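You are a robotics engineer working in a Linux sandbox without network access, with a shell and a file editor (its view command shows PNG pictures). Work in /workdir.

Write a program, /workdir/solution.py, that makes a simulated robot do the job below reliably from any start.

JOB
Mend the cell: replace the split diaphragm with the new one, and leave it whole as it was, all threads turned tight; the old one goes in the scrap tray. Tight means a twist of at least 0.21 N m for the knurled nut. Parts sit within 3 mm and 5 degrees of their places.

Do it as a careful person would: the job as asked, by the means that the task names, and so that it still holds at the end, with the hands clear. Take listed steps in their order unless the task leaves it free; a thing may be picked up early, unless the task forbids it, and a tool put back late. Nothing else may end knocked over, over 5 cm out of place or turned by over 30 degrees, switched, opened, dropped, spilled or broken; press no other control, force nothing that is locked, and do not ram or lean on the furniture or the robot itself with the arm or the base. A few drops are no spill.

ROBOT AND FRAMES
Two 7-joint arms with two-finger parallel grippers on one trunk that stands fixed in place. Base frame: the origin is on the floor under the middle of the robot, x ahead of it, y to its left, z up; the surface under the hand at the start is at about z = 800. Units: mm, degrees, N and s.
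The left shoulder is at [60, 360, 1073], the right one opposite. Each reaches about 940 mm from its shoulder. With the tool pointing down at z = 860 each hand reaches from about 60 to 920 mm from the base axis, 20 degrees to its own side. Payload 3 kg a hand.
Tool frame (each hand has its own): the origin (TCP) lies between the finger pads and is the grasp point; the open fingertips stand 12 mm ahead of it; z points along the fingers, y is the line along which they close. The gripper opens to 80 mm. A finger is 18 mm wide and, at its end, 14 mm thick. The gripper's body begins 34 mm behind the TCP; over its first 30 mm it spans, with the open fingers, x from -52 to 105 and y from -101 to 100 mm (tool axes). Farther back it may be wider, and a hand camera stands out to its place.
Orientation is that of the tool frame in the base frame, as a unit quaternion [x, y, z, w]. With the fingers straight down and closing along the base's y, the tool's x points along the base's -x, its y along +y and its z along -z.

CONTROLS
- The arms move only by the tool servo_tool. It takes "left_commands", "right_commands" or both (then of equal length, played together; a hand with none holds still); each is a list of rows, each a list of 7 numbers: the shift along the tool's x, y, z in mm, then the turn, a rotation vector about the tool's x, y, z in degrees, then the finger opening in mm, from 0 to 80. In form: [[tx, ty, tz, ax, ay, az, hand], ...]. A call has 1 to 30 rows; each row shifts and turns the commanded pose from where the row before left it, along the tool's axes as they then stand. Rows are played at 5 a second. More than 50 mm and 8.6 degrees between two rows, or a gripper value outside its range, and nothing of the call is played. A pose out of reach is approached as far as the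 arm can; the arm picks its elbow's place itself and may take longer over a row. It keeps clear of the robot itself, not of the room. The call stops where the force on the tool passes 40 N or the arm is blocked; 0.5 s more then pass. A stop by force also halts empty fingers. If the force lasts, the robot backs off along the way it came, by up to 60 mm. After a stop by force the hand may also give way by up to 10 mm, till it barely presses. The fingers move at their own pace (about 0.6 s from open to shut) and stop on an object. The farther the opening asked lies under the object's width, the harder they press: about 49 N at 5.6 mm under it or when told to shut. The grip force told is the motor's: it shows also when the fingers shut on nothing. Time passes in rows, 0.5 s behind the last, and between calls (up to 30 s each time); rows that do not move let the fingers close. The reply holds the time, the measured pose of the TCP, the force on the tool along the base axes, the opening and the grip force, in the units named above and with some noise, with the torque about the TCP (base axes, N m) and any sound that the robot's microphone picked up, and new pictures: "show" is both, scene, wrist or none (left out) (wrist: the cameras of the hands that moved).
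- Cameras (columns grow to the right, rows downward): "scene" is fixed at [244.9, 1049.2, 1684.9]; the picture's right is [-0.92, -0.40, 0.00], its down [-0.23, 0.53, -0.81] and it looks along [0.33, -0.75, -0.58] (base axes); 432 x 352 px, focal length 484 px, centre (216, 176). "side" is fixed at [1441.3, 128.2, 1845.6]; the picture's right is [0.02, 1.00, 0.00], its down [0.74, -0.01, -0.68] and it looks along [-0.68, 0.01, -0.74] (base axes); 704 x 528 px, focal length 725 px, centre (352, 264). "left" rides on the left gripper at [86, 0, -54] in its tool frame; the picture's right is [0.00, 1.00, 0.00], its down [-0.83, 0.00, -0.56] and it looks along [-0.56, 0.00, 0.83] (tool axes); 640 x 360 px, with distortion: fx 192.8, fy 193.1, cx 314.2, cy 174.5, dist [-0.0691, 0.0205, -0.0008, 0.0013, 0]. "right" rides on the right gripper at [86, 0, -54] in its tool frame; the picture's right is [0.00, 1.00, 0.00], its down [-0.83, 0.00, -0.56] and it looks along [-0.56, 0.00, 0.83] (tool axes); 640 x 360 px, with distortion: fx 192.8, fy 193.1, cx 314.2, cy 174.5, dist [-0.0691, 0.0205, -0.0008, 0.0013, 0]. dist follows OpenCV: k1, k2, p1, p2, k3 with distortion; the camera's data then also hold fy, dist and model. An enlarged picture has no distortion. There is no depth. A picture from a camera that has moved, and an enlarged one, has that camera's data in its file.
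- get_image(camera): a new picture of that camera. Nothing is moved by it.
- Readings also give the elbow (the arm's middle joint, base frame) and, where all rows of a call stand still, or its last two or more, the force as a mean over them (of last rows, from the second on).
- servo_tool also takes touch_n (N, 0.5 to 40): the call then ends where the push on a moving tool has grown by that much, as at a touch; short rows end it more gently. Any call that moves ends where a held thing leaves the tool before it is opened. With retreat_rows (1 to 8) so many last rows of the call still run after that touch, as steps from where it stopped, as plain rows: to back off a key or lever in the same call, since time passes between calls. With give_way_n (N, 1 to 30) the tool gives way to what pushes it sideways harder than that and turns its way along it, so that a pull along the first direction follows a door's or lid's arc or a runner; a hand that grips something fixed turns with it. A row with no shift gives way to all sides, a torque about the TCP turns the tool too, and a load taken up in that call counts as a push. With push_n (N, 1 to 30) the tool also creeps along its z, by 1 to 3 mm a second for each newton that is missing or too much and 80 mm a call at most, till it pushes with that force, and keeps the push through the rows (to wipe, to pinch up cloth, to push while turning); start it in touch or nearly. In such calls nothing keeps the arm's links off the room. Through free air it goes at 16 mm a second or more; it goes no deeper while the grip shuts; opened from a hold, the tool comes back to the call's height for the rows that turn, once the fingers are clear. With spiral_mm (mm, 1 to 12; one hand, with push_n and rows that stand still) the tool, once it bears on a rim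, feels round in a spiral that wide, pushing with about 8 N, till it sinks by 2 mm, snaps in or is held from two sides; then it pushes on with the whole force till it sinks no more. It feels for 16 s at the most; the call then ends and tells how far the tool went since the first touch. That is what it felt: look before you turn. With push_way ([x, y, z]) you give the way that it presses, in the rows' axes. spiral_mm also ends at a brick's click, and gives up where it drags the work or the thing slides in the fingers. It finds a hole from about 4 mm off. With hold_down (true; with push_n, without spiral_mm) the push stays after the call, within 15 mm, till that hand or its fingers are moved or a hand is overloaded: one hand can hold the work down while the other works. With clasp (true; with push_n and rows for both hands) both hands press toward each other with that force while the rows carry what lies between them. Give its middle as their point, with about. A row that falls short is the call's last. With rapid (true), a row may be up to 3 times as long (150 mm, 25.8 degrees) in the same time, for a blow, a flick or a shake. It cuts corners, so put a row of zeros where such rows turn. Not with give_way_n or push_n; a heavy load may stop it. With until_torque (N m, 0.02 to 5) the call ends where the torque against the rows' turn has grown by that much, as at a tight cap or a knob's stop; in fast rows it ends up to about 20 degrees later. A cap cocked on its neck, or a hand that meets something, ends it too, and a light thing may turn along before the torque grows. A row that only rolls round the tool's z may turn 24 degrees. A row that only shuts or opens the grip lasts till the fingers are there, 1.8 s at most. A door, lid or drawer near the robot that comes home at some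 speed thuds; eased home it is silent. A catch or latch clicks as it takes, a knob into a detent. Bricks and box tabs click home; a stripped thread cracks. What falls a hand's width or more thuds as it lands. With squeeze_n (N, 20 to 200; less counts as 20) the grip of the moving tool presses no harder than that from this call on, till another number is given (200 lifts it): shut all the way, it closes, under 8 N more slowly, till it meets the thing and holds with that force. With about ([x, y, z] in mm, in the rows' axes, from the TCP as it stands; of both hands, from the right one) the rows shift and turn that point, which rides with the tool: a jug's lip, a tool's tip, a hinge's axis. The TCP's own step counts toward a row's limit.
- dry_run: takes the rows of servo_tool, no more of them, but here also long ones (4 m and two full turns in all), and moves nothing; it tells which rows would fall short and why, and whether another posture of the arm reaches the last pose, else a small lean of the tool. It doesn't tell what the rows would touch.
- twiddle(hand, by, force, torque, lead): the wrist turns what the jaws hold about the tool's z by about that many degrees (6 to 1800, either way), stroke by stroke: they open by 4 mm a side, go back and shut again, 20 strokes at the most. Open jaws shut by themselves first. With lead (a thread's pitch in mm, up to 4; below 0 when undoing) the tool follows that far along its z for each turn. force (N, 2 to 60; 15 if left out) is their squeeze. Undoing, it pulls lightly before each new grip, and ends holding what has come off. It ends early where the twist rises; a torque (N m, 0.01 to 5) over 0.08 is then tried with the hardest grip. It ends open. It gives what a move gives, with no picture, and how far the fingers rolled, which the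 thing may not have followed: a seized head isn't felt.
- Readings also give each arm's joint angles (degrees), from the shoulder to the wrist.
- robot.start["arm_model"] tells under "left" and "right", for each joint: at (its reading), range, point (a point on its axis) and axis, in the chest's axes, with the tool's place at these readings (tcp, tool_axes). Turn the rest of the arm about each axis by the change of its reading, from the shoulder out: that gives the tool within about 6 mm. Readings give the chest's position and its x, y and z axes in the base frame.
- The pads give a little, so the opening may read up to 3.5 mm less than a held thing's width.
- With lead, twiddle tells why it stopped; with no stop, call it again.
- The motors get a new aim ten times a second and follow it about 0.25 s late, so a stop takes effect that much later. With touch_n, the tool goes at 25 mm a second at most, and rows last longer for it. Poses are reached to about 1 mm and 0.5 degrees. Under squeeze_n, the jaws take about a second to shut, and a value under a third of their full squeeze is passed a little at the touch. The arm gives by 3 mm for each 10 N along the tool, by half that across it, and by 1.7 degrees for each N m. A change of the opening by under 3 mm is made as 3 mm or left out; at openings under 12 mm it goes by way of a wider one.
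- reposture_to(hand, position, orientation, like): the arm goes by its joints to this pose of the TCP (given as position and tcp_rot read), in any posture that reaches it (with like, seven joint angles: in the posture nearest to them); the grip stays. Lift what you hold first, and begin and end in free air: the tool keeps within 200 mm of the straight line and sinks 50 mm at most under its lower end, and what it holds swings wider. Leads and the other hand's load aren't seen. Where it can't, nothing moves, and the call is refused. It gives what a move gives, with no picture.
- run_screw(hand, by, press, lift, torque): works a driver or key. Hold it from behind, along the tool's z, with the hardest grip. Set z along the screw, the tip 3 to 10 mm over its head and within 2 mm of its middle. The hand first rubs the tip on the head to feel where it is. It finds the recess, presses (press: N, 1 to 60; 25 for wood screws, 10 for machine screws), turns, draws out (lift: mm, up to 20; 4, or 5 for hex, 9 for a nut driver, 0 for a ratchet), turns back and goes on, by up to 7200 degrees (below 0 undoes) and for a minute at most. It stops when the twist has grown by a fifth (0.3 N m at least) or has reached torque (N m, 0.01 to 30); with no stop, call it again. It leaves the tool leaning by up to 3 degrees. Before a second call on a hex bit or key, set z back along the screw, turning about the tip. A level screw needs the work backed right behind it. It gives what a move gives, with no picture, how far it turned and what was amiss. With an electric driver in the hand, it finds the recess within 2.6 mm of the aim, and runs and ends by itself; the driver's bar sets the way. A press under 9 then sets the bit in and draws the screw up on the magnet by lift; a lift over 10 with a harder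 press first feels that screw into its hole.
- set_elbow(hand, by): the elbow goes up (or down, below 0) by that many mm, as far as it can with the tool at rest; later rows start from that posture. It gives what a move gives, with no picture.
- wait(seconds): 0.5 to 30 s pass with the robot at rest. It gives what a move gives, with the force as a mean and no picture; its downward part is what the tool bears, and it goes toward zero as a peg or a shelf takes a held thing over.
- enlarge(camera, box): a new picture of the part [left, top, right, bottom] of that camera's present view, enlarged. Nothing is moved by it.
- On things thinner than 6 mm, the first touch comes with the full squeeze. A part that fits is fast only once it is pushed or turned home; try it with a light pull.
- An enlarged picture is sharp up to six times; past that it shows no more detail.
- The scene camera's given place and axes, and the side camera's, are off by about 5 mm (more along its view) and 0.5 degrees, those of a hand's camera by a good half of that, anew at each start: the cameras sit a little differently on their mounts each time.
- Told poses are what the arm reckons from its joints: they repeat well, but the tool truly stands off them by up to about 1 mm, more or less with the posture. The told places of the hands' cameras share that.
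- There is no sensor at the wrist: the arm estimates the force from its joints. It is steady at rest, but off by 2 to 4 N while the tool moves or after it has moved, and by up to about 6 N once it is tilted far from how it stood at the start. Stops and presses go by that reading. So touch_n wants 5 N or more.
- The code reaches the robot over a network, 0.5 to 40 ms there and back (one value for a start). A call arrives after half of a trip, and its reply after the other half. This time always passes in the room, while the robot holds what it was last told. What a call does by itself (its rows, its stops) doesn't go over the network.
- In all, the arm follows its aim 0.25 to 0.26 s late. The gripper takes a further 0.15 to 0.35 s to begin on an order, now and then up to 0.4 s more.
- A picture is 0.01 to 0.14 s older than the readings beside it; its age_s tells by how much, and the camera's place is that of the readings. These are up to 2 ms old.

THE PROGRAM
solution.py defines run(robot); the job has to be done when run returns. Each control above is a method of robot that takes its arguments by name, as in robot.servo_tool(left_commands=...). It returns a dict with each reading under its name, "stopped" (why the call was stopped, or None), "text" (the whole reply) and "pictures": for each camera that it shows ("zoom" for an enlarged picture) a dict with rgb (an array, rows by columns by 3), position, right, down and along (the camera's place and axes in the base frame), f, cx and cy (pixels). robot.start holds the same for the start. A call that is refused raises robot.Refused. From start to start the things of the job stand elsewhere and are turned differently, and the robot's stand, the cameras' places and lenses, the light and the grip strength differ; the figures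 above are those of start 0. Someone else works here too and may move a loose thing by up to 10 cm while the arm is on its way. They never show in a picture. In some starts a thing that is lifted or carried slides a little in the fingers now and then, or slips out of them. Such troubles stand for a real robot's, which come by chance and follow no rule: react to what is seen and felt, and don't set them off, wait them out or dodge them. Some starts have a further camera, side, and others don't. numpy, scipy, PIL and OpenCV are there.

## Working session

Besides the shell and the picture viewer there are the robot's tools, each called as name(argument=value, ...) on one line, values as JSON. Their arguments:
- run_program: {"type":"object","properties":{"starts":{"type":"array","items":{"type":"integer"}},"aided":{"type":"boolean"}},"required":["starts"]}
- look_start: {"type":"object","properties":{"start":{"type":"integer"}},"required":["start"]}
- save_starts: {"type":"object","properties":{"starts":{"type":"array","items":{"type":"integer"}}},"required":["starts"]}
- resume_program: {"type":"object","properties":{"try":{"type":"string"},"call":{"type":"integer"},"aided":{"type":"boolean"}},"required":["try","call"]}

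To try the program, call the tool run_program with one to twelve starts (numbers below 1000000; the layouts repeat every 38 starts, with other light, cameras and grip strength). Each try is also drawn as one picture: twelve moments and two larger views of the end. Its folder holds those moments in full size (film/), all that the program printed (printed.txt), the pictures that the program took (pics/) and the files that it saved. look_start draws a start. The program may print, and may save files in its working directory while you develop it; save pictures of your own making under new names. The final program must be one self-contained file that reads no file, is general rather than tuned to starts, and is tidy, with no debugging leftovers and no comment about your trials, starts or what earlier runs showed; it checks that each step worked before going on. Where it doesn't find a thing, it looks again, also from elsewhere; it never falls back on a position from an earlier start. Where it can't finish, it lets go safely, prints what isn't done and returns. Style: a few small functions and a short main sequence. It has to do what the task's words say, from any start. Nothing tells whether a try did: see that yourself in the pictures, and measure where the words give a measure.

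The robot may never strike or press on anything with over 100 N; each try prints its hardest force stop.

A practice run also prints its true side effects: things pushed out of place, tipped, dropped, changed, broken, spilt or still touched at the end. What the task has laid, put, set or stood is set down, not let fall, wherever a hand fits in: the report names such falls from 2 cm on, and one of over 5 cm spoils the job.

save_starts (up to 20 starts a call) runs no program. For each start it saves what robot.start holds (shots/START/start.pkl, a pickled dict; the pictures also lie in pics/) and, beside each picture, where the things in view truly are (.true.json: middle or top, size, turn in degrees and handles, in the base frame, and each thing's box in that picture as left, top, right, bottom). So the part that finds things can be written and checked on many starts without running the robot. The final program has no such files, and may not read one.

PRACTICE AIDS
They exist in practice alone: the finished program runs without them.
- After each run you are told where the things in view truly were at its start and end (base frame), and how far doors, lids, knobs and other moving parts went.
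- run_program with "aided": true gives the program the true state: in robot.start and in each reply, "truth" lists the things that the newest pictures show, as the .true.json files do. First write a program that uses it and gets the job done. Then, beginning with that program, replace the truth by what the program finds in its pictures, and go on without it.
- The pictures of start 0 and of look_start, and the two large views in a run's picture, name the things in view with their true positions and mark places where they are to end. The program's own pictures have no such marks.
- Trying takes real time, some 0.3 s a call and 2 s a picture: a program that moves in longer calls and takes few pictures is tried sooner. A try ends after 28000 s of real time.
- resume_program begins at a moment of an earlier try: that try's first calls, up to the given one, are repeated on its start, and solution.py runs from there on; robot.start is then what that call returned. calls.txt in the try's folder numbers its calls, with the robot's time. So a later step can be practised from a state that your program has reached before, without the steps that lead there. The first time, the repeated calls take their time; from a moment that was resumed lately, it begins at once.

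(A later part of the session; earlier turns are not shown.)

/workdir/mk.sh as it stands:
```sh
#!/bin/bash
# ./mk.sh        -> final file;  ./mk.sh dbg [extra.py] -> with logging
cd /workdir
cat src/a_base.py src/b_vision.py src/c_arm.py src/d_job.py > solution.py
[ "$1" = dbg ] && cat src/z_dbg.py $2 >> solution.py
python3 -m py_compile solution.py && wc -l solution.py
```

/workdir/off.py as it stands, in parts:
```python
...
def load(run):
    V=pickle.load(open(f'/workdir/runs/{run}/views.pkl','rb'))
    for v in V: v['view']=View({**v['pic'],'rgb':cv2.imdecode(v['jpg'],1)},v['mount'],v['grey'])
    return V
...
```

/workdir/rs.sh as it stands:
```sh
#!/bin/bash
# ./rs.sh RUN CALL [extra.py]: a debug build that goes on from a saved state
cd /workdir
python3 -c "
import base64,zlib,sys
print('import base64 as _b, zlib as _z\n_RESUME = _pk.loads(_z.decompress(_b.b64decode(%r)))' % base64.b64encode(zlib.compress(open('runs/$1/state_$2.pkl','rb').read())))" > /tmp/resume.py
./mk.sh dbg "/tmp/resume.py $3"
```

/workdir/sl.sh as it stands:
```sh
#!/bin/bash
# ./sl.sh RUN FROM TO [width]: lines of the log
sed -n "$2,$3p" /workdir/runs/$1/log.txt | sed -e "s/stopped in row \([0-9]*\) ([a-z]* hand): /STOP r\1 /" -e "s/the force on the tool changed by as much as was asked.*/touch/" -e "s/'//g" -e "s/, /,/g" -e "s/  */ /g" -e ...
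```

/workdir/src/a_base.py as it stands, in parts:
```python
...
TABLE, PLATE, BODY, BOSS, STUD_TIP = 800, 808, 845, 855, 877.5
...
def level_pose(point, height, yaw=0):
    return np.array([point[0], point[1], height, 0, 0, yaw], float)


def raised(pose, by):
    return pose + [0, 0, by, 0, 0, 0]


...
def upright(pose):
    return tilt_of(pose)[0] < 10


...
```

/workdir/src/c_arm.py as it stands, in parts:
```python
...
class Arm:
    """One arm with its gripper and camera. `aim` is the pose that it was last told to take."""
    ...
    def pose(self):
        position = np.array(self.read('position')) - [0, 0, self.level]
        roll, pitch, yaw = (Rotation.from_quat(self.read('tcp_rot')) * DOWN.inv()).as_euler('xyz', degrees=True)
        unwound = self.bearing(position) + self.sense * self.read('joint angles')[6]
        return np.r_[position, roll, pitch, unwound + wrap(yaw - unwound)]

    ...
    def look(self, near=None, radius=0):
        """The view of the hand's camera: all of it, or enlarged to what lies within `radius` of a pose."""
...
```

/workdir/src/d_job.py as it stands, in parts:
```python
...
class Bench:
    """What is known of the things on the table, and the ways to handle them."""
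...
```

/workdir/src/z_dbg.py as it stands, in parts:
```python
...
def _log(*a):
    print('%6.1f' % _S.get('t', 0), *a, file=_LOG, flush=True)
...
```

```bash
cd /workdir && cat src/a_base.py src/c_arm.py
```

```text
"""Mends the bursting cell: opens it, scraps the split diaphragm, fits the new one and screws it up tight.

Units are mm, degrees and N. A pose is (x, y, z, roll, pitch, yaw) of a frame whose z points up: a part's frame
lies in the middle of its top, a hand's frame at the TCP, with the hand's camera on its -x side.
"""
from contextlib import suppress
from dataclasses import dataclass
from functools import cached_property, partial
from itertools import islice, product
from operator import itemgetter

import cv2
import numpy as np
from scipy.optimize import least_squares
from scipy.spatial.transform import Rotation

TABLE, PLATE, BODY, BOSS, STUD_TIP = 800, 808, 845, 855, 877.5
DIAPHRAGM_SEAT, FLANGE_SEAT, NUT_SEAT, NUT_LOOSE = 858, 879, 886, 894
TRAY_FLOOR, TRAY_RIM, TRAY_SIZE = 803, 830, (110, 130)
LEAFLET_WIDTH, LEAFLET_HEIGHT, LEAFLET_DEPTH = 420, 265, 147
TABLE_FRONT, TABLE_BACK, TABLE_SIDE = 420, 260, 460   # how far the free table reaches from the cell
STUD_CIRCLE, PITCH, THREAD = 54, 1.25, 2200
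AHEAD = 700, 120   # the middle of the space before the robot that is searched for the cell
RELAY = 500, 0     # a place on the table that both hands reach
OVERHEAD, CARRY, HOVER, FINGERTIP = 1100, 860, 35, 12
TIGHT = 0.3   # N m, with a margin for the noise of the readings
TRIES = 10
CRAMPED = 1000   # the cost of a grip that leaves the hand under 3 mm of room
SLIGHT_LEANS = (0, 6, -6, 12, -12)
LEANS = SLIGHT_LEANS + (3, -3, 20, -20, -30, -40)
PITCHES = -20, 48   # how far a hand near the table can lean towards its camera and away from it
FIRST = itemgetter(0)
DOWN = Rotation.from_euler('y', 180, degrees=True)

# Colours as bounds on redness, yellowness and brightness, in logarithms against the table's grey.
ORANGE = (0.03, 0.18, -1.5), (0.5, 1.2, 1.0)
RED = (0.28, -0.25, -1.8), (3.0, 0.22, 1.0)
BRASS = (-1.0, 0.08, -1.8), (0.0, 2.0, 1.5)
BROWN = (0.05, 0.08, -2.0), (0.22, 0.4, 1.0)
BLACK = (-0.2, -0.25, -3.0), (0.12, 0.2, -0.25)
STEEL = (-0.15, -0.2, -2.0), (0.15, 0.15, 1.5)


class Setback(Exception):
    """A step went wrong in a way that another try may mend."""


@dataclass(eq=False)
class Part:
    name: str
    walls: tuple         # round walls: radius and depth under the top at their upper and at their lower end
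    width: float         # between the fingers
    height: float
    radius: float        # of the room that it takes up
    colour: tuple
    ears: bool = False   # it has three ears with holes for the studs
    soft: bool = False   # it turns oval between the fingers
    perch: float = 0     # a tilt at which it can rest on two of its edges
    pose: np.ndarray = None
    lost: bool = False

    @property
    def rims(self):
        return [radius for radius, depth, _, _ in self.walls if depth == 0]


def make_nut():
    walls = (4.25, 0, 4.25, 19), (4.25, 19, 5.25, 20), (13.6, 0, 13.8, 12), (9, 12, 8.7, 20)
    return Part('nut', walls, 27.5, 20, 14, BRASS, perch=58)


def make_flange():
    return Part('flange', ((17.3, 0, 17.3, 21), (23.5, 0, 24, 13)), 48, 21, 68, STEEL, ears=True)


def make_diaphragm(name, colour):
    return Part(name, ((26.2, 0, 27, 11), (24, 11, 24, 11)), 54, 11, 27, colour, soft=True)


# Geometry

def attitude(pose):
    return Rotation.from_euler('xyz', pose[..., 3:], degrees=True)


def placed(points, pose):
    """Points given in the frame of a pose, in the base frame."""
    return points @ attitude(pose).as_matrix().T + pose[:3]


def relative(pose, frame):
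    """A pose as it stands in the frame of another."""
    back = attitude(frame).inv()
    return np.r_[back.apply(pose[:3] - frame[:3]), (back * attitude(pose)).as_euler('xyz', degrees=True)]


def absolute(pose, frame):
    """A pose given in the frame of another, in the base frame."""
    return relative(pose, relative(np.zeros(6), frame))


def level_pose(point, height, yaw=0):
    return np.array([point[0], point[1], height, 0, 0, yaw], float)


def raised(pose, by):
    return pose + [0, 0, by, 0, 0, 0]


def wrap(angle, period=360):
    return (angle + period / 2) % period - period / 2


def heading(angle):
    angle = np.radians(angle)
    return np.stack([np.cos(angle), np.sin(angle), np.zeros_like(angle)], -1)


def apart(first, second):
    return np.linalg.norm(first[..., :2] - second[..., :2], axis=-1)


def three_around(pose):
    return pose[:3] + STUD_CIRCLE * heading(pose[5] + np.array([0, 120, 240]))


def ring(radius, centre=(0, 0, 0), middle=0, span=360):
    """Points of a level arc, each paired with a close neighbour that gives the arc's direction there."""
    count = int(np.sqrt(radius) * span / 25)
    angles = middle + span * ((np.arange(count) + 0.5) / count - 0.5)
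    return np.asarray(centre) + radius * heading(angles[:, None] + [0, 0.1])


def round_edges(part):
    """The edges of a part's walls, in its frame."""
    corners = np.unique(np.reshape(part.walls, (-1, 2)), axis=0)
    return np.vstack([ring(radius, (0, 0, -depth)) for radius, depth in corners])


def ear_edges(part):
    edges = [np.empty((0, 2, 3))]
    for angle in (0, 120, 240) if part.ears else ():
        ear = STUD_CIRCLE * heading(angle) - [0, 0, 13]
        edges += [ring(4.7, ear), ring(13.6, ear, angle, 200)]
    return np.vstack(edges)


def body(part, pose):
    """Points on a part that has this pose."""
    disc = [ring(radius, (0, 0, -13)) for radius in (29, 35) if part.ears]
    return placed(np.vstack([round_edges(part), ear_edges(part), *disc])[:, 0], pose)


def lowest(part, pose):
    return body(part, pose)[:, 2].min()


def blocked(part, points, eye):
    """Which points, in a part's frame, have some of the part between them and the eye."""
    rays = np.linspace(points, points + (eye - points) * part.width / np.linalg.norm(eye), 25)[1:]
    walls, radius, depth = np.array(part.walls), np.hypot(rays[..., :1], rays[..., 1:2]), -rays[..., 2:]
    walls_around = (radius < walls[:, ::2].min(1)) & (depth > walls[:, 1]) & (depth <= walls[:, 3])
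    return (walls_around.sum(2) % 2).any(0)


def outline(part, pose, eye):
    """The edges and flanks of a part's walls, in its frame, that show clearly to an eye when it has this pose."""
    eye, edges = (eye - pose[:3]) @ attitude(pose).as_matrix(), round_edges(part)
    hidden = [blocked(part, edges[:, 0], eye + [0, 0, sway * np.linalg.norm(eye)]) for sway in (-0.15, 0.15)]
    lines = [edges[~np.any(hidden, 0)]]
    for upper_radius, top, radius, bottom in part.walls:
        shares = np.linspace(0.15, 0.85, (bottom - top) // 2)[:, None, None] + [[0], [0.01]]
        radii, depths = upper_radius + shares * (radius - upper_radius), top + shares * (bottom - top)
        for side in (1, -1) if np.hypot(*eye[:2]) > 1.1 * radius else ():
            angle = np.degrees(np.arctan2(eye[1], eye[0]) + side * np.arccos(radius / np.hypot(*eye[:2])))
            flank = radii * heading(angle) - depths * [0, 0, 1]
            lines.append(flank[~blocked(part, flank[:, 0], eye)])
    lines = np.vstack(lines)
    sharp = ~blocked(part, lines[:, 0], -eye) | (np.hypot(*lines[:, 0, :2].T) < 0.9 * part.radius)
    return lines[sharp] if part.soft and sharp.sum() > 20 else lines


def middle_of(part, pose):
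    return placed(np.array([0, 0, -part.height / 2]), pose)


def tipped(part, middle, tilt, yaw):
    """The pose of a part about this middle whose top is tipped towards its -x side."""
    pose = np.r_[middle[:3], 0, -tilt, yaw]
    return np.r_[2 * pose[:3] - middle_of(part, pose), pose[3:]]


def overturned(part, pose):
    return absolute(np.array([0, 0, -part.height, 180, 0, 0], float), pose)


def spun(pose, by):
    """A pose turned about its own z."""
    return absolute(level_pose((0, 0), 0, by), pose)


def tilt_of(pose):
    """The tilt of a part, and the yaw at which `tipped` gives it."""
    x, y, z = attitude(pose).as_matrix()[:, 2]
    return np.degrees([np.arctan2(np.hypot(x, y), z), np.arctan2(-y, -x)])


def upright(pose):
    return tilt_of(pose)[0] < 10


def sheet(corner, along, across, step):
    """A grid of points over a parallelogram."""
    first, second = (np.linspace(0, np.array(side), int(np.linalg.norm(side) / step) + 2) for side in (along, across))
    return (corner + first[:, None] + second).reshape(-1, 3)


def border(length, width):
    """Points along the edge of a level rectangle about the origin."""
    corners = np.array([[1, 1, 0], [-1, 1, 0], [-1, -1, 0], [1, -1, 0], [1, 1, 0]]) * [length / 2, width / 2, 0]
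    return np.linspace(corners[:-1], corners[1:], 24).reshape(-1, 3)


def fixtures():
    """Points on the cell and on the bounds of its table, about the floor under the cell."""
    rings = [ring(radius, (0, 0, top)) for radius, top in ((67, BODY), (23, BOSS))]
    for stud in three_around(np.zeros(6)):
        rings += [ring(9, stud + [0, 0, FLANGE_SEAT - 21]), ring(4, stud + [0, 0, STUD_TIP])]
    fitting = sheet([-8, -102, 833], [16, 0, 0], [0, 35, 0], 8)
    bounds = [sheet([70, side * (TABLE_SIDE + 45), TABLE], [330, 0, 0], [0, 0, 450], 25) for side in (1, -1)]
    return np.vstack([np.vstack(rings)[:, 0], fitting, border(170, 178) + [0, 0, PLATE], *bounds])


def nominal_grip(lean, depth=9):
    """Pose of the hand in a part's frame when the fingertips reach `depth` down its sides."""
    sine, cosine = np.sin(np.radians(lean)), np.cos(np.radians(lean))
    return np.array([-FINGERTIP * sine, 0, FINGERTIP * cosine + 9 * abs(sine) - depth, 0, -lean, 0])


def tumbled_grip(part, yaw, pitch):
    """For a hand turned thus: its grip on a tumbled part, its pitch to set that down, and how awkward it all is."""
    x, y, z = attitude(np.r_[0, 0, 0, 0, pitch, yaw]).inv().apply(attitude(part.pose).as_matrix()[:, 2])
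    offset = np.array([0, 0, max(3.5, 10.5 * abs(z))]) - 6 * np.array([x, y, z])
    grip = absolute(np.r_[offset, 0, 0, 0], np.r_[0, 0, 0, 0, pitch, 0])
    righted, perch = -np.arctan2(x, z), np.radians(part.perch)
    end = np.clip(righted, *np.radians(PITCHES))
    if perch / 2 < abs(end - righted) < perch:   # from there it would topple over its perch
        end = righted + np.copysign(perch, end - righted)
    left_to_topple = 0 if part.soft and z < -0.98 else np.arccos(np.clip(z * np.cos(end) - x * np.sin(end), -1, 1))
    askew = np.inf if part.soft and abs(y) > 0.7 else np.arccos(min(abs(z), 1)) + abs(y) * np.hypot(x, z)
    return grip, *np.degrees([end, left_to_topple + askew])


def turns(part, top):
    """The yaws that a part may have at `top`; None for any."""
    return top[5] + np.arange(-360, 361, 360) if part.ears else None


def hand_poses(top, grip, yaws):
    """Poses of a hand that has this grip on a level part at `top`, with the part turned to each of the yaws."""
    yaws = np.asarray(yaws, float)
    poses = np.tile(grip, (len(yaws), 1))
    poses[:, :3] = top[:3] + grip[0] * heading(yaws) + grip[1] * heading(yaws + 90) + [0, 0, grip[2]]
    poses[:, 5] += yaws
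    return poses


def clearance(poses, points, gap, load=None):
    """For each pose, the distance (40 at most) from the points to the hand, opened by `gap`, and to its load."""
    boxes = [[(-9, gap / 2, -FINGERTIP), (9, gap / 2 + 14, 6)],
             [(-10, gap / 2, 6), (10, gap / 2 + 21, 17)],
             [(-11, gap / 2, 17), (11, gap / 2 + 26, 34)],
             [(-32, 0, 34), (32, 104, 100)],
             [(30, 0, 50), (52, 20, 90)],
             [(-117, 0, 43), (-30, 24, 100)],
             [(-60, 0, 100), (60, 60, 320)]]
    if load:
        boxes.append([(-load.radius, 0, -load.height - 6), (load.radius, load.radius, 0)])
    low, high = np.array(boxes, float).transpose(1, 0, 2)[:, :, None]
    result = []
    for pose, axes in zip(poses, attitude(poses).as_matrix()):
        local = (points - pose[:3]) @ axes
        local = local[np.abs(local[:, :2]).max(1) < 160]
        local[:, 1] = np.abs(local[:, 1])
        result.append(np.linalg.norm(np.maximum(np.maximum(low - local, local - high), 0), axis=2).min(initial=40))
    return np.array(result)


# The arms

class Arm:
    """One arm with its gripper and camera. `aim` is the pose that it was last told to take."""

    def __init__(self, robot, side):
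        start, picture = robot.start, robot.start['pictures'][side]
        self.robot, self.side, self.reading = robot, side, start
        self.sense = 1 if side == 'left' else -1   # the arms mirror each other
        self.shoulder = start['chest position'] + np.dot(start['arm_model'][side]['point'][0], start['chest axes'])
        self.home = level_pose(self.shoulder * [1, 1.4, 1] + [320, 0, 0], OVERHEAD + 30)
        self.level = 0.0   # how much higher the arm reads the cell than the heights above have it
        self.aim, self.gap = self.pose(), 80.0
        self.load, self.grip = None, np.zeros(6)   # what it holds, and its pose in that part's frame
        self.mount, self.grey = np.zeros(6), np.median(picture['rgb'][:150, 160:480], (0, 1))
        axes = attitude(self.aim).as_matrix()
        self.camera = View({**picture, 'position': (picture['position'] - self.aim[:3]) @ axes,
                            **{name: picture[name] @ axes for name in ('right', 'down', 'along')}}, self.mount)

    def read(self, name):
        return self.reading[f'{self.side}_{name}']

    def twist(self):
        return self.read('ft_torque')[2]

    def pose(self):
        position = np.array(self.read('position')) - [0, 0, self.level]
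        roll, pitch, yaw = (Rotation.from_quat(self.read('tcp_rot')) * DOWN.inv()).as_euler('xyz', degrees=True)
        unwound = self.bearing(position) + self.sense * self.read('joint angles')[6]
        return np.r_[position, roll, pitch, unwound + wrap(yaw - unwound)]

    def bearing(self, point):
        return np.degrees(np.arctan2(point[1] - self.shoulder[1], point[0] - self.shoulder[0]))

    def yaws(self, point):
        """The yaws that the wrist allows over a point."""
        return self.bearing(point) + np.sort(self.sense * np.arange(-186, 91, 6))

    def overreach(self, poses):
        """How far each pose lies out of reach: too far out, or too close to the shoulder or the other arm."""
        x, y, z = np.einsum('ni,nij->jn', self.shoulder - poses[:, :3], attitude(poses).as_matrix())
        wrist = np.hypot(np.hypot(x, y) - 88, z - 207)
        other = np.linalg.norm(poses[:, :3] + [0, 0, 100] - self.home[:3] * [1, -1, 1], axis=1)
        return np.max([wrist - 711, 235 - wrist, 340 - other], 0)

    def within_reach(self, pose, obstacles=np.empty((0, 3))):
        """The pose, shifted on its line to the shoulder as far as need be to lie in reach and clear."""
        shifts = np.array(sorted(range(-500, 300, 4), key=abs))
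        poses = pose + shifts[:, None] * np.r_[heading(self.bearing(pose)), 0, 0, 0]
        reached = poses[self.overreach(poses) < 0]
        return next((near for near in reached if clearance(near[None], obstacles, 80) > 25), self.home)

    def bent(self, corners):
        """A way from here through the corners, bent aside wherever it would leave the arm's reach."""
        way = np.linspace([self.aim, *corners[:-1]], corners, 9, axis=1)[:, 1:].reshape(-1, 6)
        return [self.within_reach(pose) for pose in way[(self.overreach(way) > 0) | (np.arange(len(way)) % 8 == 7)]]

    def play(self, rows, **options):
        self.reading = self.robot.servo_tool(**{f'{self.side}_commands': np.asarray(rows, float).tolist()}, **options)

    def follow(self, path, **options):
        """Goes through the poses of a path; False if the touch asked for in the options ended it early."""
        poses = np.vstack([self.aim, path])
        tool = attitude(poses) * DOWN
        rows = np.c_[tool[:-1].inv().apply(np.diff(poses[:, :3], axis=0)),
                     (tool[:-1].inv() * tool[1:]).as_rotvec(degrees=True), np.full(len(path), self.gap)]
        rapid = np.any((np.linalg.norm(rows[:, 3:6], axis=1) > 8.5) & (np.abs(rows[:, [0, 1, 3, 4]]).max(1) > 1e-6))
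        self.aim = poses[-1]
        for first in range(0, len(rows), 30):
            self.play(rows[first:first + 30], rapid=bool(rapid), **options)
            if self.reading['stopped']:
                line = np.linspace(poses[:-1], poses[1:], 50).reshape(-1, 6)
                self.aim = line[np.linalg.norm(line - self.pose(), axis=1).argmin()]
                break
        self.check_load()
        if self.reading['stopped'] and not options:
            raise Setback(f'the {self.side} arm was stopped on its way')
        if np.linalg.norm(self.pose()[:3] - self.aim[:3]) > 15 and not self.reading['stopped']:
            self.aim = self.pose()
            raise Setback(f'the {self.side} arm fell short')
        return not self.reading['stopped']

    def move(self, *corners, step=40, **options):
        """Goes in straight lines through the corners, with a short halt at each."""
        path = [self.aim]
        for corner in corners:
            change = np.abs(corner - path[-1])
            count = int(max(np.linalg.norm(change[:3]) / step, change[3:5].sum() / 5, change[5] / 18)) + 1
            path += [*np.linspace(path[-1], corner, count + 1)[1:], corner]
        return self.follow(path[1:], **options)

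    def swing(self, top, grip, yaw, step=24, hop=0):
        """Turns about the upright through `top`, till the hand has this grip on a part that lies there at `yaw`."""
        begin = self.aim[5] - grip[5]
        path = hand_poses(top, grip, np.linspace(begin, yaw, int(abs(yaw - begin) / step) + 2))
        path[:, 2] = np.linspace(self.aim[2], path[-1, 2], len(path))
        self.follow([*raised(path, hop), path[-1]] if hop else path[1:])
        if not self.load:
            self.aim = (self.aim + self.pose()) / 2

    def lower(self, pose, entry=0):
        """Comes down gently to `entry` over a pose, trimming its aim as it goes; False if it touched on the way."""
        for height in (entry + 12, entry + 4, entry):
            if not self.move(raised(pose, height), step=5, touch_n=8):
                return False
            if height > entry:
                self.aim[:3] = self.pose()[:3]
        return True

    def press(self, pose, force):
        """Goes down to a pose and beyond, till it pushes with `force`; gives how far over the pose it then is."""
        self.move(raised(pose, -4 - 0.3 * force), step=2, touch_n=force)
        return self.pose()[2] - pose[2]

    def touch_down(self, pose):
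        """Goes down to a light touch that is expected at a pose; gives how far over the pose that came."""
        return self.press(pose, 6) if self.move(raised(pose, 8), step=5, touch_n=6) else self.pose()[2] - pose[2]

    def untwist(self):
        """Lifts an elbow that has swung out, and unwinds a shoulder that has gone round towards its stops."""
        if abs(self.read('joint angles')[2]) > 20:
            self.reading = self.robot.set_elbow(hand=self.side, by=300)
        self.aim = self.pose()
        if np.abs(self.read('joint angles')[1:3]).max() > 90:
            self.move(self.within_reach(raised(self.aim, OVERHEAD - self.aim[2])))
            with suppress(self.robot.Refused):
                self.reading = self.robot.reposture_to(
                    hand=self.side, position=(self.shoulder + [500, -60 * self.sense, 60]).tolist(),
                    orientation=DOWN.as_quat().tolist(), like=[0, -10, 0, 120, 0, 70, 0])
            self.aim = self.pose()

    def set_fingers(self, gap, **options):
        self.gap = gap
        self.play([[0, 0, 0, 0, 0, 0, gap]], **options)

    def feels(self, part):
        """Whether the part is between the fingers."""
        return self.read('gripper_force') > (0.7 if part.soft else 8) and self.read('opening') < part.width + 4

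    def take(self, part, squeeze=45):
        self.set_fingers(part.width - 9, squeeze_n=squeeze)
        if not self.feels(part):
            part.lost = True
            self.set_fingers(part.width + 14)
            raise Setback(f'the fingers missed the {part.name}')
        self.load = part

    def release(self):
        part, self.load = self.load, None
        self.set_fingers(part.width + 9)

    def check_load(self):
        if self.load and not self.feels(self.load):
            part, self.load = self.load, None
            part.pose, part.lost = level_pose(self.pose(), TABLE + part.height, self.aim[5] - self.grip[5]), True
            raise Setback(f'the {part.name} slipped out of the fingers')

    def look(self, near=None, radius=0):
        """The view of the hand's camera: all of it, or enlarged to what lies within `radius` of a pose."""
        if near is None:
            picture = self.robot.get_image(camera=self.side)['pictures'][self.side]
        else:
            hand = self.pose()
            points = np.vstack([ring(radius, near[:3] - [0, 0, depth])[:, 0] for depth in (-5, 25)])
            pixels = self.camera.project((points - hand[:3]) @ attitude(hand).as_matrix(), self.mount)
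            size = np.array(self.camera.picture['rgb'].shape[1::-1])
            half = size / 2 * np.clip((np.ptp(pixels, axis=0) / size).max(), 1 / 6, 0.8)
            middle = np.clip((pixels.min(0) + pixels.max(0)) / 2, half, size - half)
            box = [int(edge) for edge in (*(middle - half), *(middle + half))]
            picture = self.robot.enlarge(camera=self.side, box=box)['pictures']['zoom']
        return View(lowered(picture, self.level), self.mount, self.grey)
```

```bash
cd /workdir && ./sl.sh 047_start2283 400 760 200 | grep -E "SIGHT|squeeze|touch$|TRUTH|failed|DROP|SLIP" | cut -c1-190; cat exp_rel.py; cat /tmp/l1.py; ls runs/047_start2283 | head -60
```

```text
 835.2 SIGHT #388 nut 2 near [538.39 69.38 816. ] -> OK mid [538.63 67.71 810.47] tilt [178. 11.] yaw -98 q84% e17 rival 151 8.5 []
 851.2 SIGHT #392 nut 1 near [538.37 67.66 800.48] -> OK mid [536.77 67.83 811.49] tilt [178. -15.] yaw -98 q72% e10 []
 857.9 #396 l 1 {squeeze_n: 45} p [536.8,68.3,817.0] F [0.1,-1.8,-1.1] o 26.6 42.7 j [20,26,10,130,-26,17,44] 
 868.1 #400 l 8 {touch_n: 6} p [450.1,-0.7,822.5] F [-0.9,-1.0,-0.9] o 26.1 41.0 j [24,24,25,135,-109,45,-34] STOP r6 touch
 878.8 TRUTH [(knurled n,[472.0,-5.0,810.0],180),(knurled n,[635.0,179.0,810.0],0),(knurled n,[566.0,179.0,810.0],0)]
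 886.3 SIGHT #413 nut 2 near [470.89 -4.12 816. ] -> OK mid [471.82 -4.95 810.03] tilt [179. 34.] yaw -7 q81% e17 rival 16 8.0 [(knurled n,[472.0,-5.0,810.0],180)]
 909.6 SIGHT #418 nut 1 near [471.68 -5.04 800.04] -> OK mid [472.78 -4.22 809.7 ] tilt [ 180. -158.] yaw -7 q88% e12 [(knurled n,[472.0,-5.0,810.0],180)]
 915.6 #422 r 1 {squeeze_n: 45} p [471.8,-5.0,816.7] F [1.6,-1.1,1.0] o 26.2 42.5 j [21,26,19,128,-17,29,9] 
 917.1 DROP nut at [-183.19 -33.88 833.9 ]
 931.7 TRUTH []
 939.8 SIGHT #437 nut 2 near [469.39 -4.12 816. ] -> OK mid [471.27 -5.05 809.93] tilt [179. 49.] yaw 84 q82% e17 rival 19 7.9 []
 964.2 SIGHT #442 nut 1 near [471.16 -5.18 799.94] -> OK mid [471.83 -4.31 809.77] tilt [180. 127.] yaw 84 q86% e12 []
 970.4 #446 r 1 {squeeze_n: 45} p [470.2,-6.3,816.1] F [0.3,-0.4,1.4] o 26.6 34.5 j [23,24,15,134,-23,13,19] 
 980.7 #450 r 8 {touch_n: 6} p [450.4,0.0,821.6] F [2.2,-1.4,1.8] o 26.2 41.8 j [26,24,22,134,-108,44,-35] STOP r7 touch
 996.2 TRUTH []
1004.5 SIGHT #464 nut 2 near [469.39 3.38 816. ] -> OK mid [469.58 2.91 810.63] tilt [179. -18.] yaw 61 q83% e17 rival 16 8.4 []
1021.4 SIGHT #468 nut 1 near [469.36 2.99 800.63] -> OK mid [469.25 3.18 811.12] tilt [179. -50.] yaw 61 q78% e11 []
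1027.6 #472 l 1 {squeeze_n: 45} p [468.8,3.2,817.4] F [0.8,-1.2,-1.3] o 26.1 42.9 j [9,28,30,128,-27,30,22] 
1038.5 #477 l 8 {touch_n: 6} p [450.2,0.3,822.8] F [-1.6,-1.9,0.9] o 26.1 42.7 j [29,23,20,134,-108,43,-34] STOP r6 touch
1049.4 TRUTH [(knurled n,[473.0,0.0,810.0],180),(knurled n,[635.0,179.0,810.0],0),(knurled n,[566.0,179.0,810.0],0)]
1057.1 SIGHT #490 nut 2 near [470.89 0.38 816. ] -> OK mid [472.86 0.41 810.15] tilt [178. -74.] yaw 338 q83% e17 rival 16 8.4 [(knurled n,[473.0,0.0,810.0],180)]
1074.4 SIGHT #494 nut 1 near [472.77 0.73 800.15] -> OK mid [472.07 0.54 812.2 ] tilt [178. -49.] yaw 338 q80% e12 [(knurled n,[473.0,0.0,810.0],180)]
1080.4 #498 l 1 {squeeze_n: 45} p [475.0,-2.1,816.1] F [1.2,-0.6,-1.9] o 26.7 35.0 j [21,34,20,110,-11,58,14] 
1091.0 #503 l 8 {touch_n: 6} p [450.4,-0.1,822.1] F [0.4,-1.5,-0.8] o 26.2 41.4 j [37,23,0,140,-33,-4,28] STOP r7 touch
1099.8 TRUTH [(knurled n,[460.0,-7.0,810.0],180),(knurled n,[635.0,179.0,810.0],0),(knurled n,[566.0,179.0,810.0],0)]
1107.3 SIGHT #514 nut 2 near [458.89 -7.12 816. ] -> OK mid [459.64 -7. 810.39] tilt [179. -20.] yaw 153 q84% e17 rival 151 8.4 [(knurled n,[460.0,-7.0,810.0],180)]
1124.7 SIGHT #518 nut 1 near [459.44 -6.92 800.39] -> OK mid [459.74 -6.8 812.01] tilt [179. -72.] yaw 153 q70% e10 [(knurled n,[460.0,-7.0,810.0],180)]
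1130.7 #522 l 1 {squeeze_n: 45} p [464.2,-10.1,814.9] F [0.4,1.3,1.2] o 26.2 42.1 j [27,40,15,99,-4,74,14] 
1140.8 #526 l 8 {touch_n: 6} p [450.5,-0.4,824.0] F [0.0,-1.4,-0.1] o 26.1 42.2 j [38,22,0,141,-24,-4,20] STOP r7 touch
1149.9 TRUTH [(knurled n,[468.0,-13.0,810.0],180),(knurled n,[635.0,179.0,810.0],0),(knurled n,[566.0,179.0,810.0],0)]
1157.6 SIGHT #538 nut 2 near [466.39 -13.12 816. ] -> OK mid [467.52 -13.05 810.8 ] tilt [178. -36.] yaw 83 q83% e17 rival 151 8.4 [(knurled n,[468.0,-13.0,810.0],180)]
1174.6 SIGHT #542 nut 1 near [467.3 -12.89 800.81] -> OK mid [466.04 -12.15 812.06] tilt [178. -51.] yaw 83 q79% e11 [(knurled n,[468.0,-13.0,810.0],180)]
1180.6 #546 l 1 {squeeze_n: 45} p [467.2,-12.3,817.5] F [0.5,-0.6,-1.2] o 26.2 34.7 j [15,28,26,125,-24,31,23] 
1191.6 #551 l 8 {touch_n: 6} p [450.2,-0.3,822.6] F [-1.5,-2.1,-0.4] o 26.2 35.4 j [36,23,13,134,-107,40,-33] STOP r7 touch
1201.8 TRUTH [(knurled n,[468.0,-2.0,810.0],180),(knurled n,[635.0,179.0,810.0],0),(knurled n,[566.0,179.0,810.0],0)]
1207.9 SIGHT #561 nut 2 near [466.39 -2.62 816. ] -> OK mid [468.12 -2.49 810.09] tilt [ 179. -158.] yaw 433 q83% e17 rival 17 8.2 [(knurled n,[468.0,-2.0,810.0],180)]
1232.8 SIGHT #566 nut 1 near [468.23 -2.45 800.09] -> OK mid [468.57 -1.72 809.76] tilt [180. 153.] yaw 433 q83% e12 [(knurled n,[468.0,-2.0,810.0],180)]
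1238.8 #570 r 1 {squeeze_n: 45} p [467.0,-3.3,816.5] F [1.2,-1.8,2.9] o 27.2 39.6 j [24,24,14,134,-22,13,16] 
1249.2 #574 r 8 {touch_n: 6} p [450.4,0.5,821.2] F [1.0,-3.4,2.8] o 27.2 39.3 j [27,24,22,134,-108,44,-34] STOP r7 touch
1265.0 TRUTH []
1273.2 SIGHT #588 nut 2 near [464.89 0.38 816. ] -> OK mid [465.49 -0.84 810.35] tilt [179. 1.] yaw 366 q83% e17 rival 16 8.3 []
1297.9 SIGHT #593 nut 1 near [465.23 -0.84 800.35] -> OK mid [466.79 0.35 808.84] tilt [180. 141.] yaw 366 q79% e11 []
1303.9 #597 r 1 {squeeze_n: 45} p [468.2,0.7,815.6] F [0.7,-1.8,2.2] o 27.0 39.0 j [20,34,23,111,-15,58,11] 
1314.3 #602 r 8 {touch_n: 6} p [450.6,-0.3,822.5] F [1.7,-0.8,2.1] o 27.0 38.9 j [40,22,1,142,-11,-4,9] STOP r6 touch
1329.3 TRUTH [(knurled n,[463.0,7.0,810.0],180),(knurled n,[635.0,179.0,810.0],0),(knurled n,[566.0,179.0,810.0],0)]
1337.8 SIGHT #615 nut 2 near [461.89 7.88 816. ] -> OK mid [462.06 7.03 810.5 ] tilt [178. -41.] yaw -59 q83% e17 rival 152 8.9 [(knurled n,[463.0,7.0,810.0],180)]
1354.7 SIGHT #619 nut 1 near [461.75 7.3 800.51] -> OK mid [461.9 7.28 812.62] tilt [179. -33.] yaw -59 q67% e10 [(knurled n,[463.0,7.0,810.0],180)]
1360.7 #623 l 1 {squeeze_n: 45} p [466.1,4.6,815.3] F [0.1,0.4,-1.2] o 26.2 42.6 j [15,42,28,101,-13,74,18] 
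1371.7 #628 l 8 {touch_n: 6} p [449.8,0.1,823.9] F [-0.3,-0.7,0.0] o 26.1 42.0 j [35,22,1,140,-38,-3,32] STOP r7 touch
1380.5 TRUTH [(knurled n,[464.0,-17.0,810.0],180),(knurled n,[635.0,179.0,810.0],0),(knurled n,[566.0,179.0,810.0],0)]
1388.5 SIGHT #640 nut 2 near [463.39 -16.12 816. ] -> OK mid [463.91 -17. 810.68] tilt [178. -74.] yaw 258 q82% e17 rival 19 7.8 [(knurled n,[464.0,-17.0,810.0],180)]
1413.4 SIGHT #645 nut 1 near [463.82 -16.71 800.69] -> OK mid [464.03 -16.21 812.71] tilt [ 180. -115.] yaw 258 q76% e10 [(knurled n,[464.0,-17.0,810.0],180)]
1418.4 #648 r 2 {touch_n: 8} p [462.1,-11.8,814.9] F [2.5,-1.4,2.4] o 41.9 0.0 j [40,38,14,106,-46,78,-25] STOP r2 touch
1422.9 SIGHT #651 nut 1 near [463.82 -16.71 800.69] -> OK mid [465.21 -16.67 808.56] tilt [180. 121.] yaw 258 q79% e11 [(knurled n,[464.0,-17.0,810.0],180)]
1428.9 #655 r 1 {squeeze_n: 45} p [466.9,-15.7,816.4] F [0.0,-1.0,1.6] o 26.1 34.4 j [28,30,11,115,-2,55,14] 
1438.7 #659 r 8 {touch_n: 6} p [450.9,0.4,823.7] F [0.6,-1.8,2.6] o 26.1 34.8 j [39,22,0,142,-20,-4,16] STOP r6 touch
1453.0 TRUTH []
1461.2 SIGHT #672 nut 2 near [458.89 9.38 816. ] -> OK mid [460.29 7.96 809.98] tilt [179. 112.] yaw 303 q82% e17 rival 151 8.7 []
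1478.5 SIGHT #676 nut 1 near [460.33 7.86 799.98] -> OK mid [460.52 7.95 810.18] tilt [180. -16.] yaw 303 q74% e11 []
1485.0 #680 l 1 {squeeze_n: 45} p [464.9,6.1,815.4] F [-1.1,2.0,2.7] o 26.1 42.6 j [16,41,26,102,-11,73,19] 
1496.2 #685 l 8 {touch_n: 6} p [450.5,-0.6,823.7] F [-1.1,-0.2,-1.2] o 26.1 42.4 j [37,22,1,141,-28,-3,23] STOP r7 touch
1504.9 TRUTH []
1512.5 SIGHT #696 nut 2 near [464.89 -5.62 816. ] -> OK mid [466.66 -5.86 810.29] tilt [179. -9.] yaw 416 q84% e17 rival 19 8.2 []
1529.1 SIGHT #699 nut 1 near [466.47 -5.83 800.29] -> OK mid [466.56 -5.72 813.38] tilt [180. 78.] yaw 416 q76% e10 []
1534.1 #702 l 2 {touch_n: 8} p [464.4,-10.7,814.8] F [0.0,-1.1,-1.0] o 41.8 0.0 j [44,40,12,103,-46,78,-27] STOP r2 touch
1540.3 SIGHT #705 nut 1 near [466.47 -5.83 800.29] -> OK mid [464.74 -4.94 811.29] tilt [179. -59.] yaw 416 q65% e9 []
1546.3 #709 l 1 {squeeze_n: 45} p [463.9,-3.6,816.0] F [0.3,-1.7,-0.6] o 27.2 36.5 j [50,25,-12,138,-30,-2,41] 
1556.9 #713 l 8 {touch_n: 6} p [449.9,-0.6,822.0] F [-1.5,-2.5,-0.4] o 27.2 36.7 j [32,23,17,134,-108,42,-34] STOP r6 touch
1567.0 TRUTH [(knurled n,[441.0,-2.0,812.0],59),(knurled n,[635.0,179.0,810.0],0),(knurled n,[566.0,179.0,810.0],0)]
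1574.7 SIGHT #725 nut 2 near [439.39 0.38 816. ] -> OK mid [441.08 -2.38 812.17] tilt [ 59. 180.] yaw 181 q79% e12 rival 142 5.7 [(knurled n,[441.0,-2.0,812.0],59)]
1592.4 SIGHT #729 nut 1 near [449.69 -2.43 817.27] -> OK mid [441.36 -2.46 811.7 ] tilt [ 59. 180.] yaw 181 q86% e10 [(knurled n,[441.0,-2.0,812.0],59)]
1598.3 #733 l 1 {squeeze_n: 45} p [451.8,-2.7,821.6] F [2.0,1.7,-2.2] o 27.2 37.0 j [20,43,16,96,15,82,28] 
1608.7 #737 l 8 {touch_n: 6} p [450.1,-0.2,823.5] F [0.8,0.1,-0.7] o 27.2 36.8 j [29,22,11,138,-18,10,13] STOP r7 touch
1617.9 TRUTH [(knurled n,[452.0,-2.0,810.0],0),(knurled n,[635.0,179.0,810.0],0),(knurled n,[566.0,179.0,810.0],0)]

_rel = Arm.release
def _rel2(s):
    if s.load and not upright(s.load.pose):
        s.look(raised(s.pose(), 10), 40); _log('TRUTH before release', s.pose(), [(t['centre'], t['tilt']) for t in _S.get('truth') or [] if 'centre' in t and np.linalg.norm(t['centre'] - s.pose()[:3]) < 50])
        _rel(s)
        s.look(raised(s.pose(), 10), 40); _log('TRUTH after release', [(t['centre'], t['tilt']) for t in _S.get('truth') or [] if 'centre' in t and np.linalg.norm(t['centre'] - s.pose()[:3]) < 50])
    else: _rel(s)
Arm.release = _rel2
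_plan0 = _plan
def _plan(bench): return islice(_plan0(bench), 13)

_plan2 = plan
def plan(bench):
    for k, (name, step) in enumerate(_plan2(bench)):
        if k == 0:
            for a in bench.arms:
                a.reading = a.robot.r.start; a.aim = a.pose()
            p = bench.nuts[0]; p.lost = True; p.pose = level_pose(bench.left.aim, TABLE + p.height, p.pose[5])
        yield name, step
        return
calls.txt
film
film.png
log.txt
pics
printed.txt
solution.py
state_1014.pkl
state_121.pkl
state_128.pkl
state_164.pkl
state_172.pkl
state_18.pkl
state_187.pkl
state_207.pkl
state_230.pkl
state_263.pkl
state_37.pkl
state_74.pkl
state_807.pkl
state_85.pkl
state_864.pkl
state_917.pkl
state_951.pkl
state_979.pkl
views.pkl
```

```bash
cd /workdir && cat src/z_dbg.py; grep -n "STEP\|state" runs/047_start2283/log.txt | head -30; cat exp_slip.py
```

```text
# ---- development only ----
import pickle as _pk, time as _tm, traceback as _tb
np.set_printoptions(suppress=True, precision=2, linewidth=250)
_LOG = open('log.txt', 'w'); _V = []; _S = {}
def _log(*a):
    print('%6.1f' % _S.get('t', 0), *a, file=_LOG, flush=True)
class _Robot:
    def __init__(s, r): s.r = r; s.start = r.start; s.Refused = r.Refused; s.n = 0
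    def __getattr__(s, name):
        def call(**k):
            s.n += 1
            try: r = getattr(s.r, name)(**k)
            except s.Refused as e:
                _log('REFUSED', name, k, e); raise
            _S['t'] = r.get('time_s', _S.get('t', 0)); _S['n'] = s.n
            if name == 'servo_tool':
                h = 'left' if 'left_commands' in k else 'right'
                ex = [l for l in r['text'].split('\n') if not l.startswith(('left_', 'right_', 'chest', 'time_s', 'left joints', 'right joints'))]
                _log('  #%d' % s.n, h[0], len(k[h + '_commands']), {a: b for a, b in k.items() if 'commands' not in a and b}, 'p', r[h + '_position'], 'F', r[h + '_contact_force'], 'T', r[h + '_ft_torque'], 'o', r[h + '_opening'], r[h + '_gripper_force'], 'j', np.round(r[h + '_joint angles']).astype(int).tolist(), (r['stopped'] or '')[:90], [e[:200] for e in ex if e[:40] != (r['stopped'] or '')[:40]] or '')
            elif name in ('set_elbow', 'reposture_to', 'wait'):
                h = k.get('hand', 'left'); _log('  #%d' % s.n, name, h[0], 'p', r[h + '_position'], 'F', r[h + '_contact_force'], 'T', r[h + '_ft_torque'], 'j', np.round(r[h + '_joint angles']).astype(int).tolist())
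            else: _S['truth'] = r.get('truth')
            return r
        return call
_look, _sight, _fit, _run, _plan, _cal = Arm.look, sight, fit, run, plan, calibrate
def _look2(s, near=None, radius=0):
    v = _look(s, near, radius); v.n = _S['n']
    _V.append(dict(n=_S['n'], side=s.side, pic={k: x for k, x in v.picture.items() if k != 'rgb'}, jpg=cv2.imencode('.png', np.asarray(v.picture['rgb']))[1], mount=s.mount.copy(), grey=s.grey, near=near, truth=_S.get('truth'), hand=s.pose(), load=s.load and s.load.name, sights=[]))
    if near is None and _S.get('bench') and any(p.lost for p in _S['bench'].parts): _log('TRUTH', [(t['name'][:9], t['centre'], t['tilt']) for t in _S.get('truth') or [] if 'centre' in t and any(p.lost and p.name.split()[-1] in t['name'] for p in _S['bench'].parts)])
    return v
Arm.look = _look2
def fit(*a, **k):
    r = _fit(*a, **k); _S.setdefault('fits', []).append(r); return r
_refine, _likely = refine, likely_places
def refine(*a):
    r = _refine(*a); _S.setdefault('refined', []).append(r); return r
def likely_places(view, part, *a):
    r = _likely(view, part, *a); _log('LIKELY #%d' % view.n, part.name, [p[:3] for p in r]); return r
def sight(views, part, guesses, *a, **k):
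    _S['refined'] = []; r = _sight(views, part, guesses, *a, **k); near = guesses[0]
    R = sorted(_S['refined'], key=lambda f: -f[1].sum() / np.sqrt(len(f[1]))); best = R[0]
    rival = next((f for f in R if abs(attitude(f[0]).as_matrix()[:, 2] @ attitude(best[0]).as_matrix()[:, 2] - 1) > 0.1), None)
    tr = [(t['name'][:9], t['centre'], t['tilt']) for t in _S.get('truth') or [] if 'centre' in t and np.hypot(*(np.array(t['centre'][:2]) - near[:2])) < 35 and part.name.split()[-1] in t['name']]
    _log('SIGHT #%d' % views[-1].n, part.name, len(views), 'near', near[:3], '->', 'OK' if r is not None else 'NONE', 'mid', middle_of(part, best[0]), 'tilt', tilt_of(best[0]).round(), 'yaw %.0f q%.0f%% e%.0f' % (best[0][5], 100 * best[1].mean(), best[1].sum() / np.sqrt(len(best[1]))),
         'rival %.0f %.1f' % (tilt_of(rival[0])[0], rival[1].sum() / np.sqrt(len(rival[1]))) if rival else '', tr)
    _V[-1]['sights'].append((part.name, [v.n for v in views], guesses if len(guesses) < 9 else guesses[:1], a, k, r, (best[0], best[1].mean())))
    return r
_feel = Bench.feel
def _feel2(s, arm, top, **k):
    r = _feel(s, arm, top, **k); _log('FELT', top[:3], '%.2f' % r, s.new.pose); return r
Bench.feel = _feel2
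def calibrate(*a):
    r = _cal(*a); _log('CAL', r, 'q %.2f' % _S['fits'][-1][1]); return r
_RESUME = None
def _state(bench, index):
    return dict(index=index, n=_S['n'], start={**bench.left.robot.start, 'truth': None, 'pictures': {h: {**p, 'rgb': cv2.imencode('.png', np.full(p['rgb'].shape, getattr(bench, h).grey, np.uint8))[1]} for h, p in bench.left.robot.start['pictures'].items() if h in ('left', 'right')}},
        bench={k: getattr(bench, k) for k in ('cell', 'tray', 'leaflet', 'clutter', 'snags')}, parts=[(p.pose, p.lost) for p in bench.parts],
        arms=[dict(level=a.level, mount=a.mount, grey=a.grey, aim=a.aim, gap=a.gap, grip=a.grip, reading={k: v for k, v in a.reading.items() if k not in ('pictures', 'truth')}, load=bench.parts.index(a.load) if a.load else None) for a in bench.arms])
def plan(bench):
    _S['bench'] = bench
    if _RESUME:
        vars(bench).update(_RESUME['bench'])
        for p, (p.pose, p.lost) in zip(bench.parts, _RESUME['parts']): pass
        for a, d in zip(bench.arms, _RESUME['arms']):
            vars(a).update(d); a.load = None if d['load'] is None else bench.parts[d['load']]
    for index, (name, step) in enumerate(_plan(bench)):
        if _RESUME and index <= _RESUME['index']: continue
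        _log('=====', name, 'call', _S.get('n'))
        def logged(step=step):
            try: return step()
            except Setback as e:
                _log('SETBACK', e); raise
        yield name, logged
        if 'tray' in name: _log('tray', bench.tray, 'leaflet', bench.leaflet, 'new', bench.new.pose, 'level', bench.left.level)
        _pk.dump(_state(bench, index), open('state_%d.pkl' % _S['n'], 'wb'))
def run(robot):
    robot = _Robot(robot)
    if _RESUME:
        robot.start, robot.n = _RESUME['start'], _RESUME['n']; _S['n'] = robot.n
        for p in robot.start['pictures'].values(): p['rgb'] = cv2.imdecode(p['rgb'], 1)
    try: _run(robot)
    except Exception: print(_tb.format_exc()); _log(_tb.format_exc())
    finally: _pk.dump(_V, open('views.pkl', 'wb'))

# experiment: let go of things on purpose on the way, to practise the recovery
_play = Arm.play
def _play2(s, rows, **o):
    rows = np.array(rows, float); rng = _S.setdefault('rng', np.random.default_rng(int(s.grey.sum() * 77 + s.aim[0] * 1000)))
    way = np.cumsum(np.linalg.norm(rows[:, :3], axis=1)); at = rng.exponential(650)
    if s.load and way[-1] > 18 and at < way[-1] and o.get('touch_n') in (None, 10, 20) and _S.get('slips', 0) < 6:
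        _S['slips'] = _S.get('slips', 0) + 1
        k = int(np.searchsorted(way, at)); rows = rows[:k + 1]; rows[max(0, k - 1):, 6] = s.load.width + 6
        _play(s, np.vstack([rows, [0, 0, 0, 0, 0, 0, s.load.width + 6]])[:30], **o)
        _log('DROP', s.load.name, 'at', s.pose()[:3] - np.r_[_S['bench'].cell[:2], 0])
        _play(s, [[0, 0, -12, 0, 0, 0, s.load.width + 6]]); _play(s, [[0, 0, 0, 0, 0, 0, s.gap]]); s.reading['stopped'] = 'let go on purpose'
    else: _play(s, rows, **o)
Arm.play = _play2
```

```bash
cd /workdir && grep -n "=====" runs/047_start2283/log.txt | head -12; sed -n 455,460p runs/047_start2283/calls.txt | cut -c1-150
cat > exp_up.py <<'EOF'

# experiment: how an upside-down nut stands just before and after it is let go
_rel = Arm.release
def _tr(s, when):
    s.look(raised(s.pose(), 10), 40); _log('TRUTH', when, s.pose(), [(t['centre'], t['tilt']) for t in _S.get('truth') or [] if 'centre' in t and np.linalg.norm(t['centre'] - s.pose()[:3]) < 50])
def _rel2(s):
    if s.load and not upright(s.load.pose):
        _tr(s, 'before release'); _rel(s); _tr(s, 'after release')
    else: _rel(s)
Arm.release = _rel2
_td = Arm.touch_down
def _td2(s, pose):
    if s.load: _tr(s, 'before touch')
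    return _td(s, pose)
Arm.touch_down = _td2
_plan2 = plan
def plan(bench):
    for k, (name, step) in enumerate(_plan2(bench)):
        for a in bench.arms:
            a.reading = a.robot.r.start; a.aim = a.pose(); a.load = None
        p = bench.nuts[2]; p.lost = True; p.pose = level_pose((470, 0), TABLE + p.height, p.pose[5])
        yield name, step
        return
EOF
./rs.sh 047_start2283 263 exp_up.py
```

```text
1:   0.0 ===== find the cell call None
18:  29.9 ===== find the tray and the new diaphragm call 18
35:  65.5 ===== undo a nut call 37
73: 151.7 ===== lay the nut aside call 74
87: 168.9 ===== undo a nut call 85
124: 258.5 ===== lay the nut aside call 121
132: 268.9 ===== undo a nut call 128
169: 346.7 ===== lay the nut aside call 164
178: 359.9 ===== lift the flange off call 172
194: 384.9 ===== scrap the split diaphragm call 187
213: 422.2 ===== fit the new diaphragm call 207
238: 460.1 ===== fit the flange call 230
455 986.8 s set_elbow
456 992.1 s servo_tool
457 996.2 s servo_tool
458 996.2 s get_image
459 998.4 s set_elbow
460 1001.1 s servo_tool
1453 solution.py
```

```bash
cd /workdir && sed -i 's/bench.nuts\[2\]/bench.nuts[0]/' exp_up.py && cat >> exp_up.py <<'EOF'
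_su = Bench.stand_up
def _su2(s, part):
    _S['su'] = _S.get('su', 0) + 1
    if _S['su'] > 3: raise RuntimeError('enough')
    return _su(s, part)
Bench.stand_up = _su2
def _tu2(s, *a): raise RuntimeError('upright')
Bench.take_up = _tu2
EOF
./rs.sh 047_start2283 263 exp_up.py
```

```text
1461 solution.py
```

resume_program(try="047_start2283", call=457, aided=true)

```text
start 2283: the program ran to its end; ended at 1138 s after 69 calls; force stops 0; side effects: none; picture: runs/048_start2283/film.png
truly, at the start (base frame, mm): new diaphragm middle [616.0, -128.0, 805.0], turned 7.0 degrees; clamp flange middle [669.0, 28.0, 869.0], turned -93.0 degrees; knurled nut middle [709.0, 26.0, 876.0], turned -93.0 degrees; knurled nut middle [626.0, -16.0, 876.0], turned -93.0 degrees; knurled nut middle [631.0, 77.0, 876.0], turned -93.0 degrees; split diaphragm middle [655.0, 29.0, 852.0], turned -93.0 degrees; scrap tray top [616.0, -299.0, 803.0], turned -93.0 degrees; scrap tray middle [616.0, -299.0, 815.0], turned -93.0 degrees; leaflet middle [916.0, 30.0, 933.0], turned -101.0 degrees
truly, at the end (base frame, mm): new diaphragm middle [655.0, 29.0, 852.0], turned -3.0 degrees; clamp flange middle [668.0, 29.0, 869.0], turned -94.0 degrees; knurled nut middle [452.0, 1.0, 810.0], turned -156.0 degrees; knurled nut middle [635.0, 179.0, 810.0], turned -154.0 degrees; knurled nut middle [566.0, 179.0, 810.0], turned -139.0 degrees; split diaphragm middle [616.0, -301.0, 809.0], turned -102.0 degrees; scrap tray top [616.0, -299.0, 803.0], turned -93.0 degrees; scrap tray middle [616.0, -299.0, 815.0], turned -93.0 degrees; retest tray middle [547.0, -611.0, 817.0], turned -95.0 degrees
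truly, parts that move: lab balance tare button slides from 0 (shut) to 2 (open) mm: -0 at the start, -0 to -0 on the way, -0 at the end
Traceback (most recent call last):
  File "solution.py", line 1426, in run
    try: _run(robot)
         ~~~~^^^^^^^
  File "solution.py", line 1341, in run
    undone = next((name for name, step in plan(bench) if not attempt(robot, name, step)), None)
  File "solution.py", line 1341, in <genexpr>
    undone = next((name for name, step in plan(bench) if not attempt(robot, name, step)), None)
                                                             ~~~~~~~^^^^^^^^^^^^^^^^^^^
  File "solution.py", line 1314, in attempt
    step()
    ~~~~^^
  File "solution.py", line 1415, in logged
    try: return step()
                ~~~~^^
  File "solution.py", line 1248, in screw_on
    self.start_nut(nut, stud)
    ~~~~~~~~~~~~~~^^^^^^^^^^^
  File "solution.py", line 1237, in start_nut
    self.fetch(nut, loose, [arm], [-grip[4]])
    ~~~~~~~~~~^^^^^^^^^^^^^^^^^^^^^^^^^^^^^^^
  File "solution.py", line 1109, in fetch
    self.take_up(part, top, arms, leans)
    ~~~~~~~~~~~~^^^^^^^^^^^^^^^^^^^^^^^^
  File "solution.py", line 1460, in _tu2
    def _tu2(s, *a): raise RuntimeError('upright')
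                     ^^^^^^^^^^^^^^^^^^^^^^^^^^^^^
RuntimeError: upright
```

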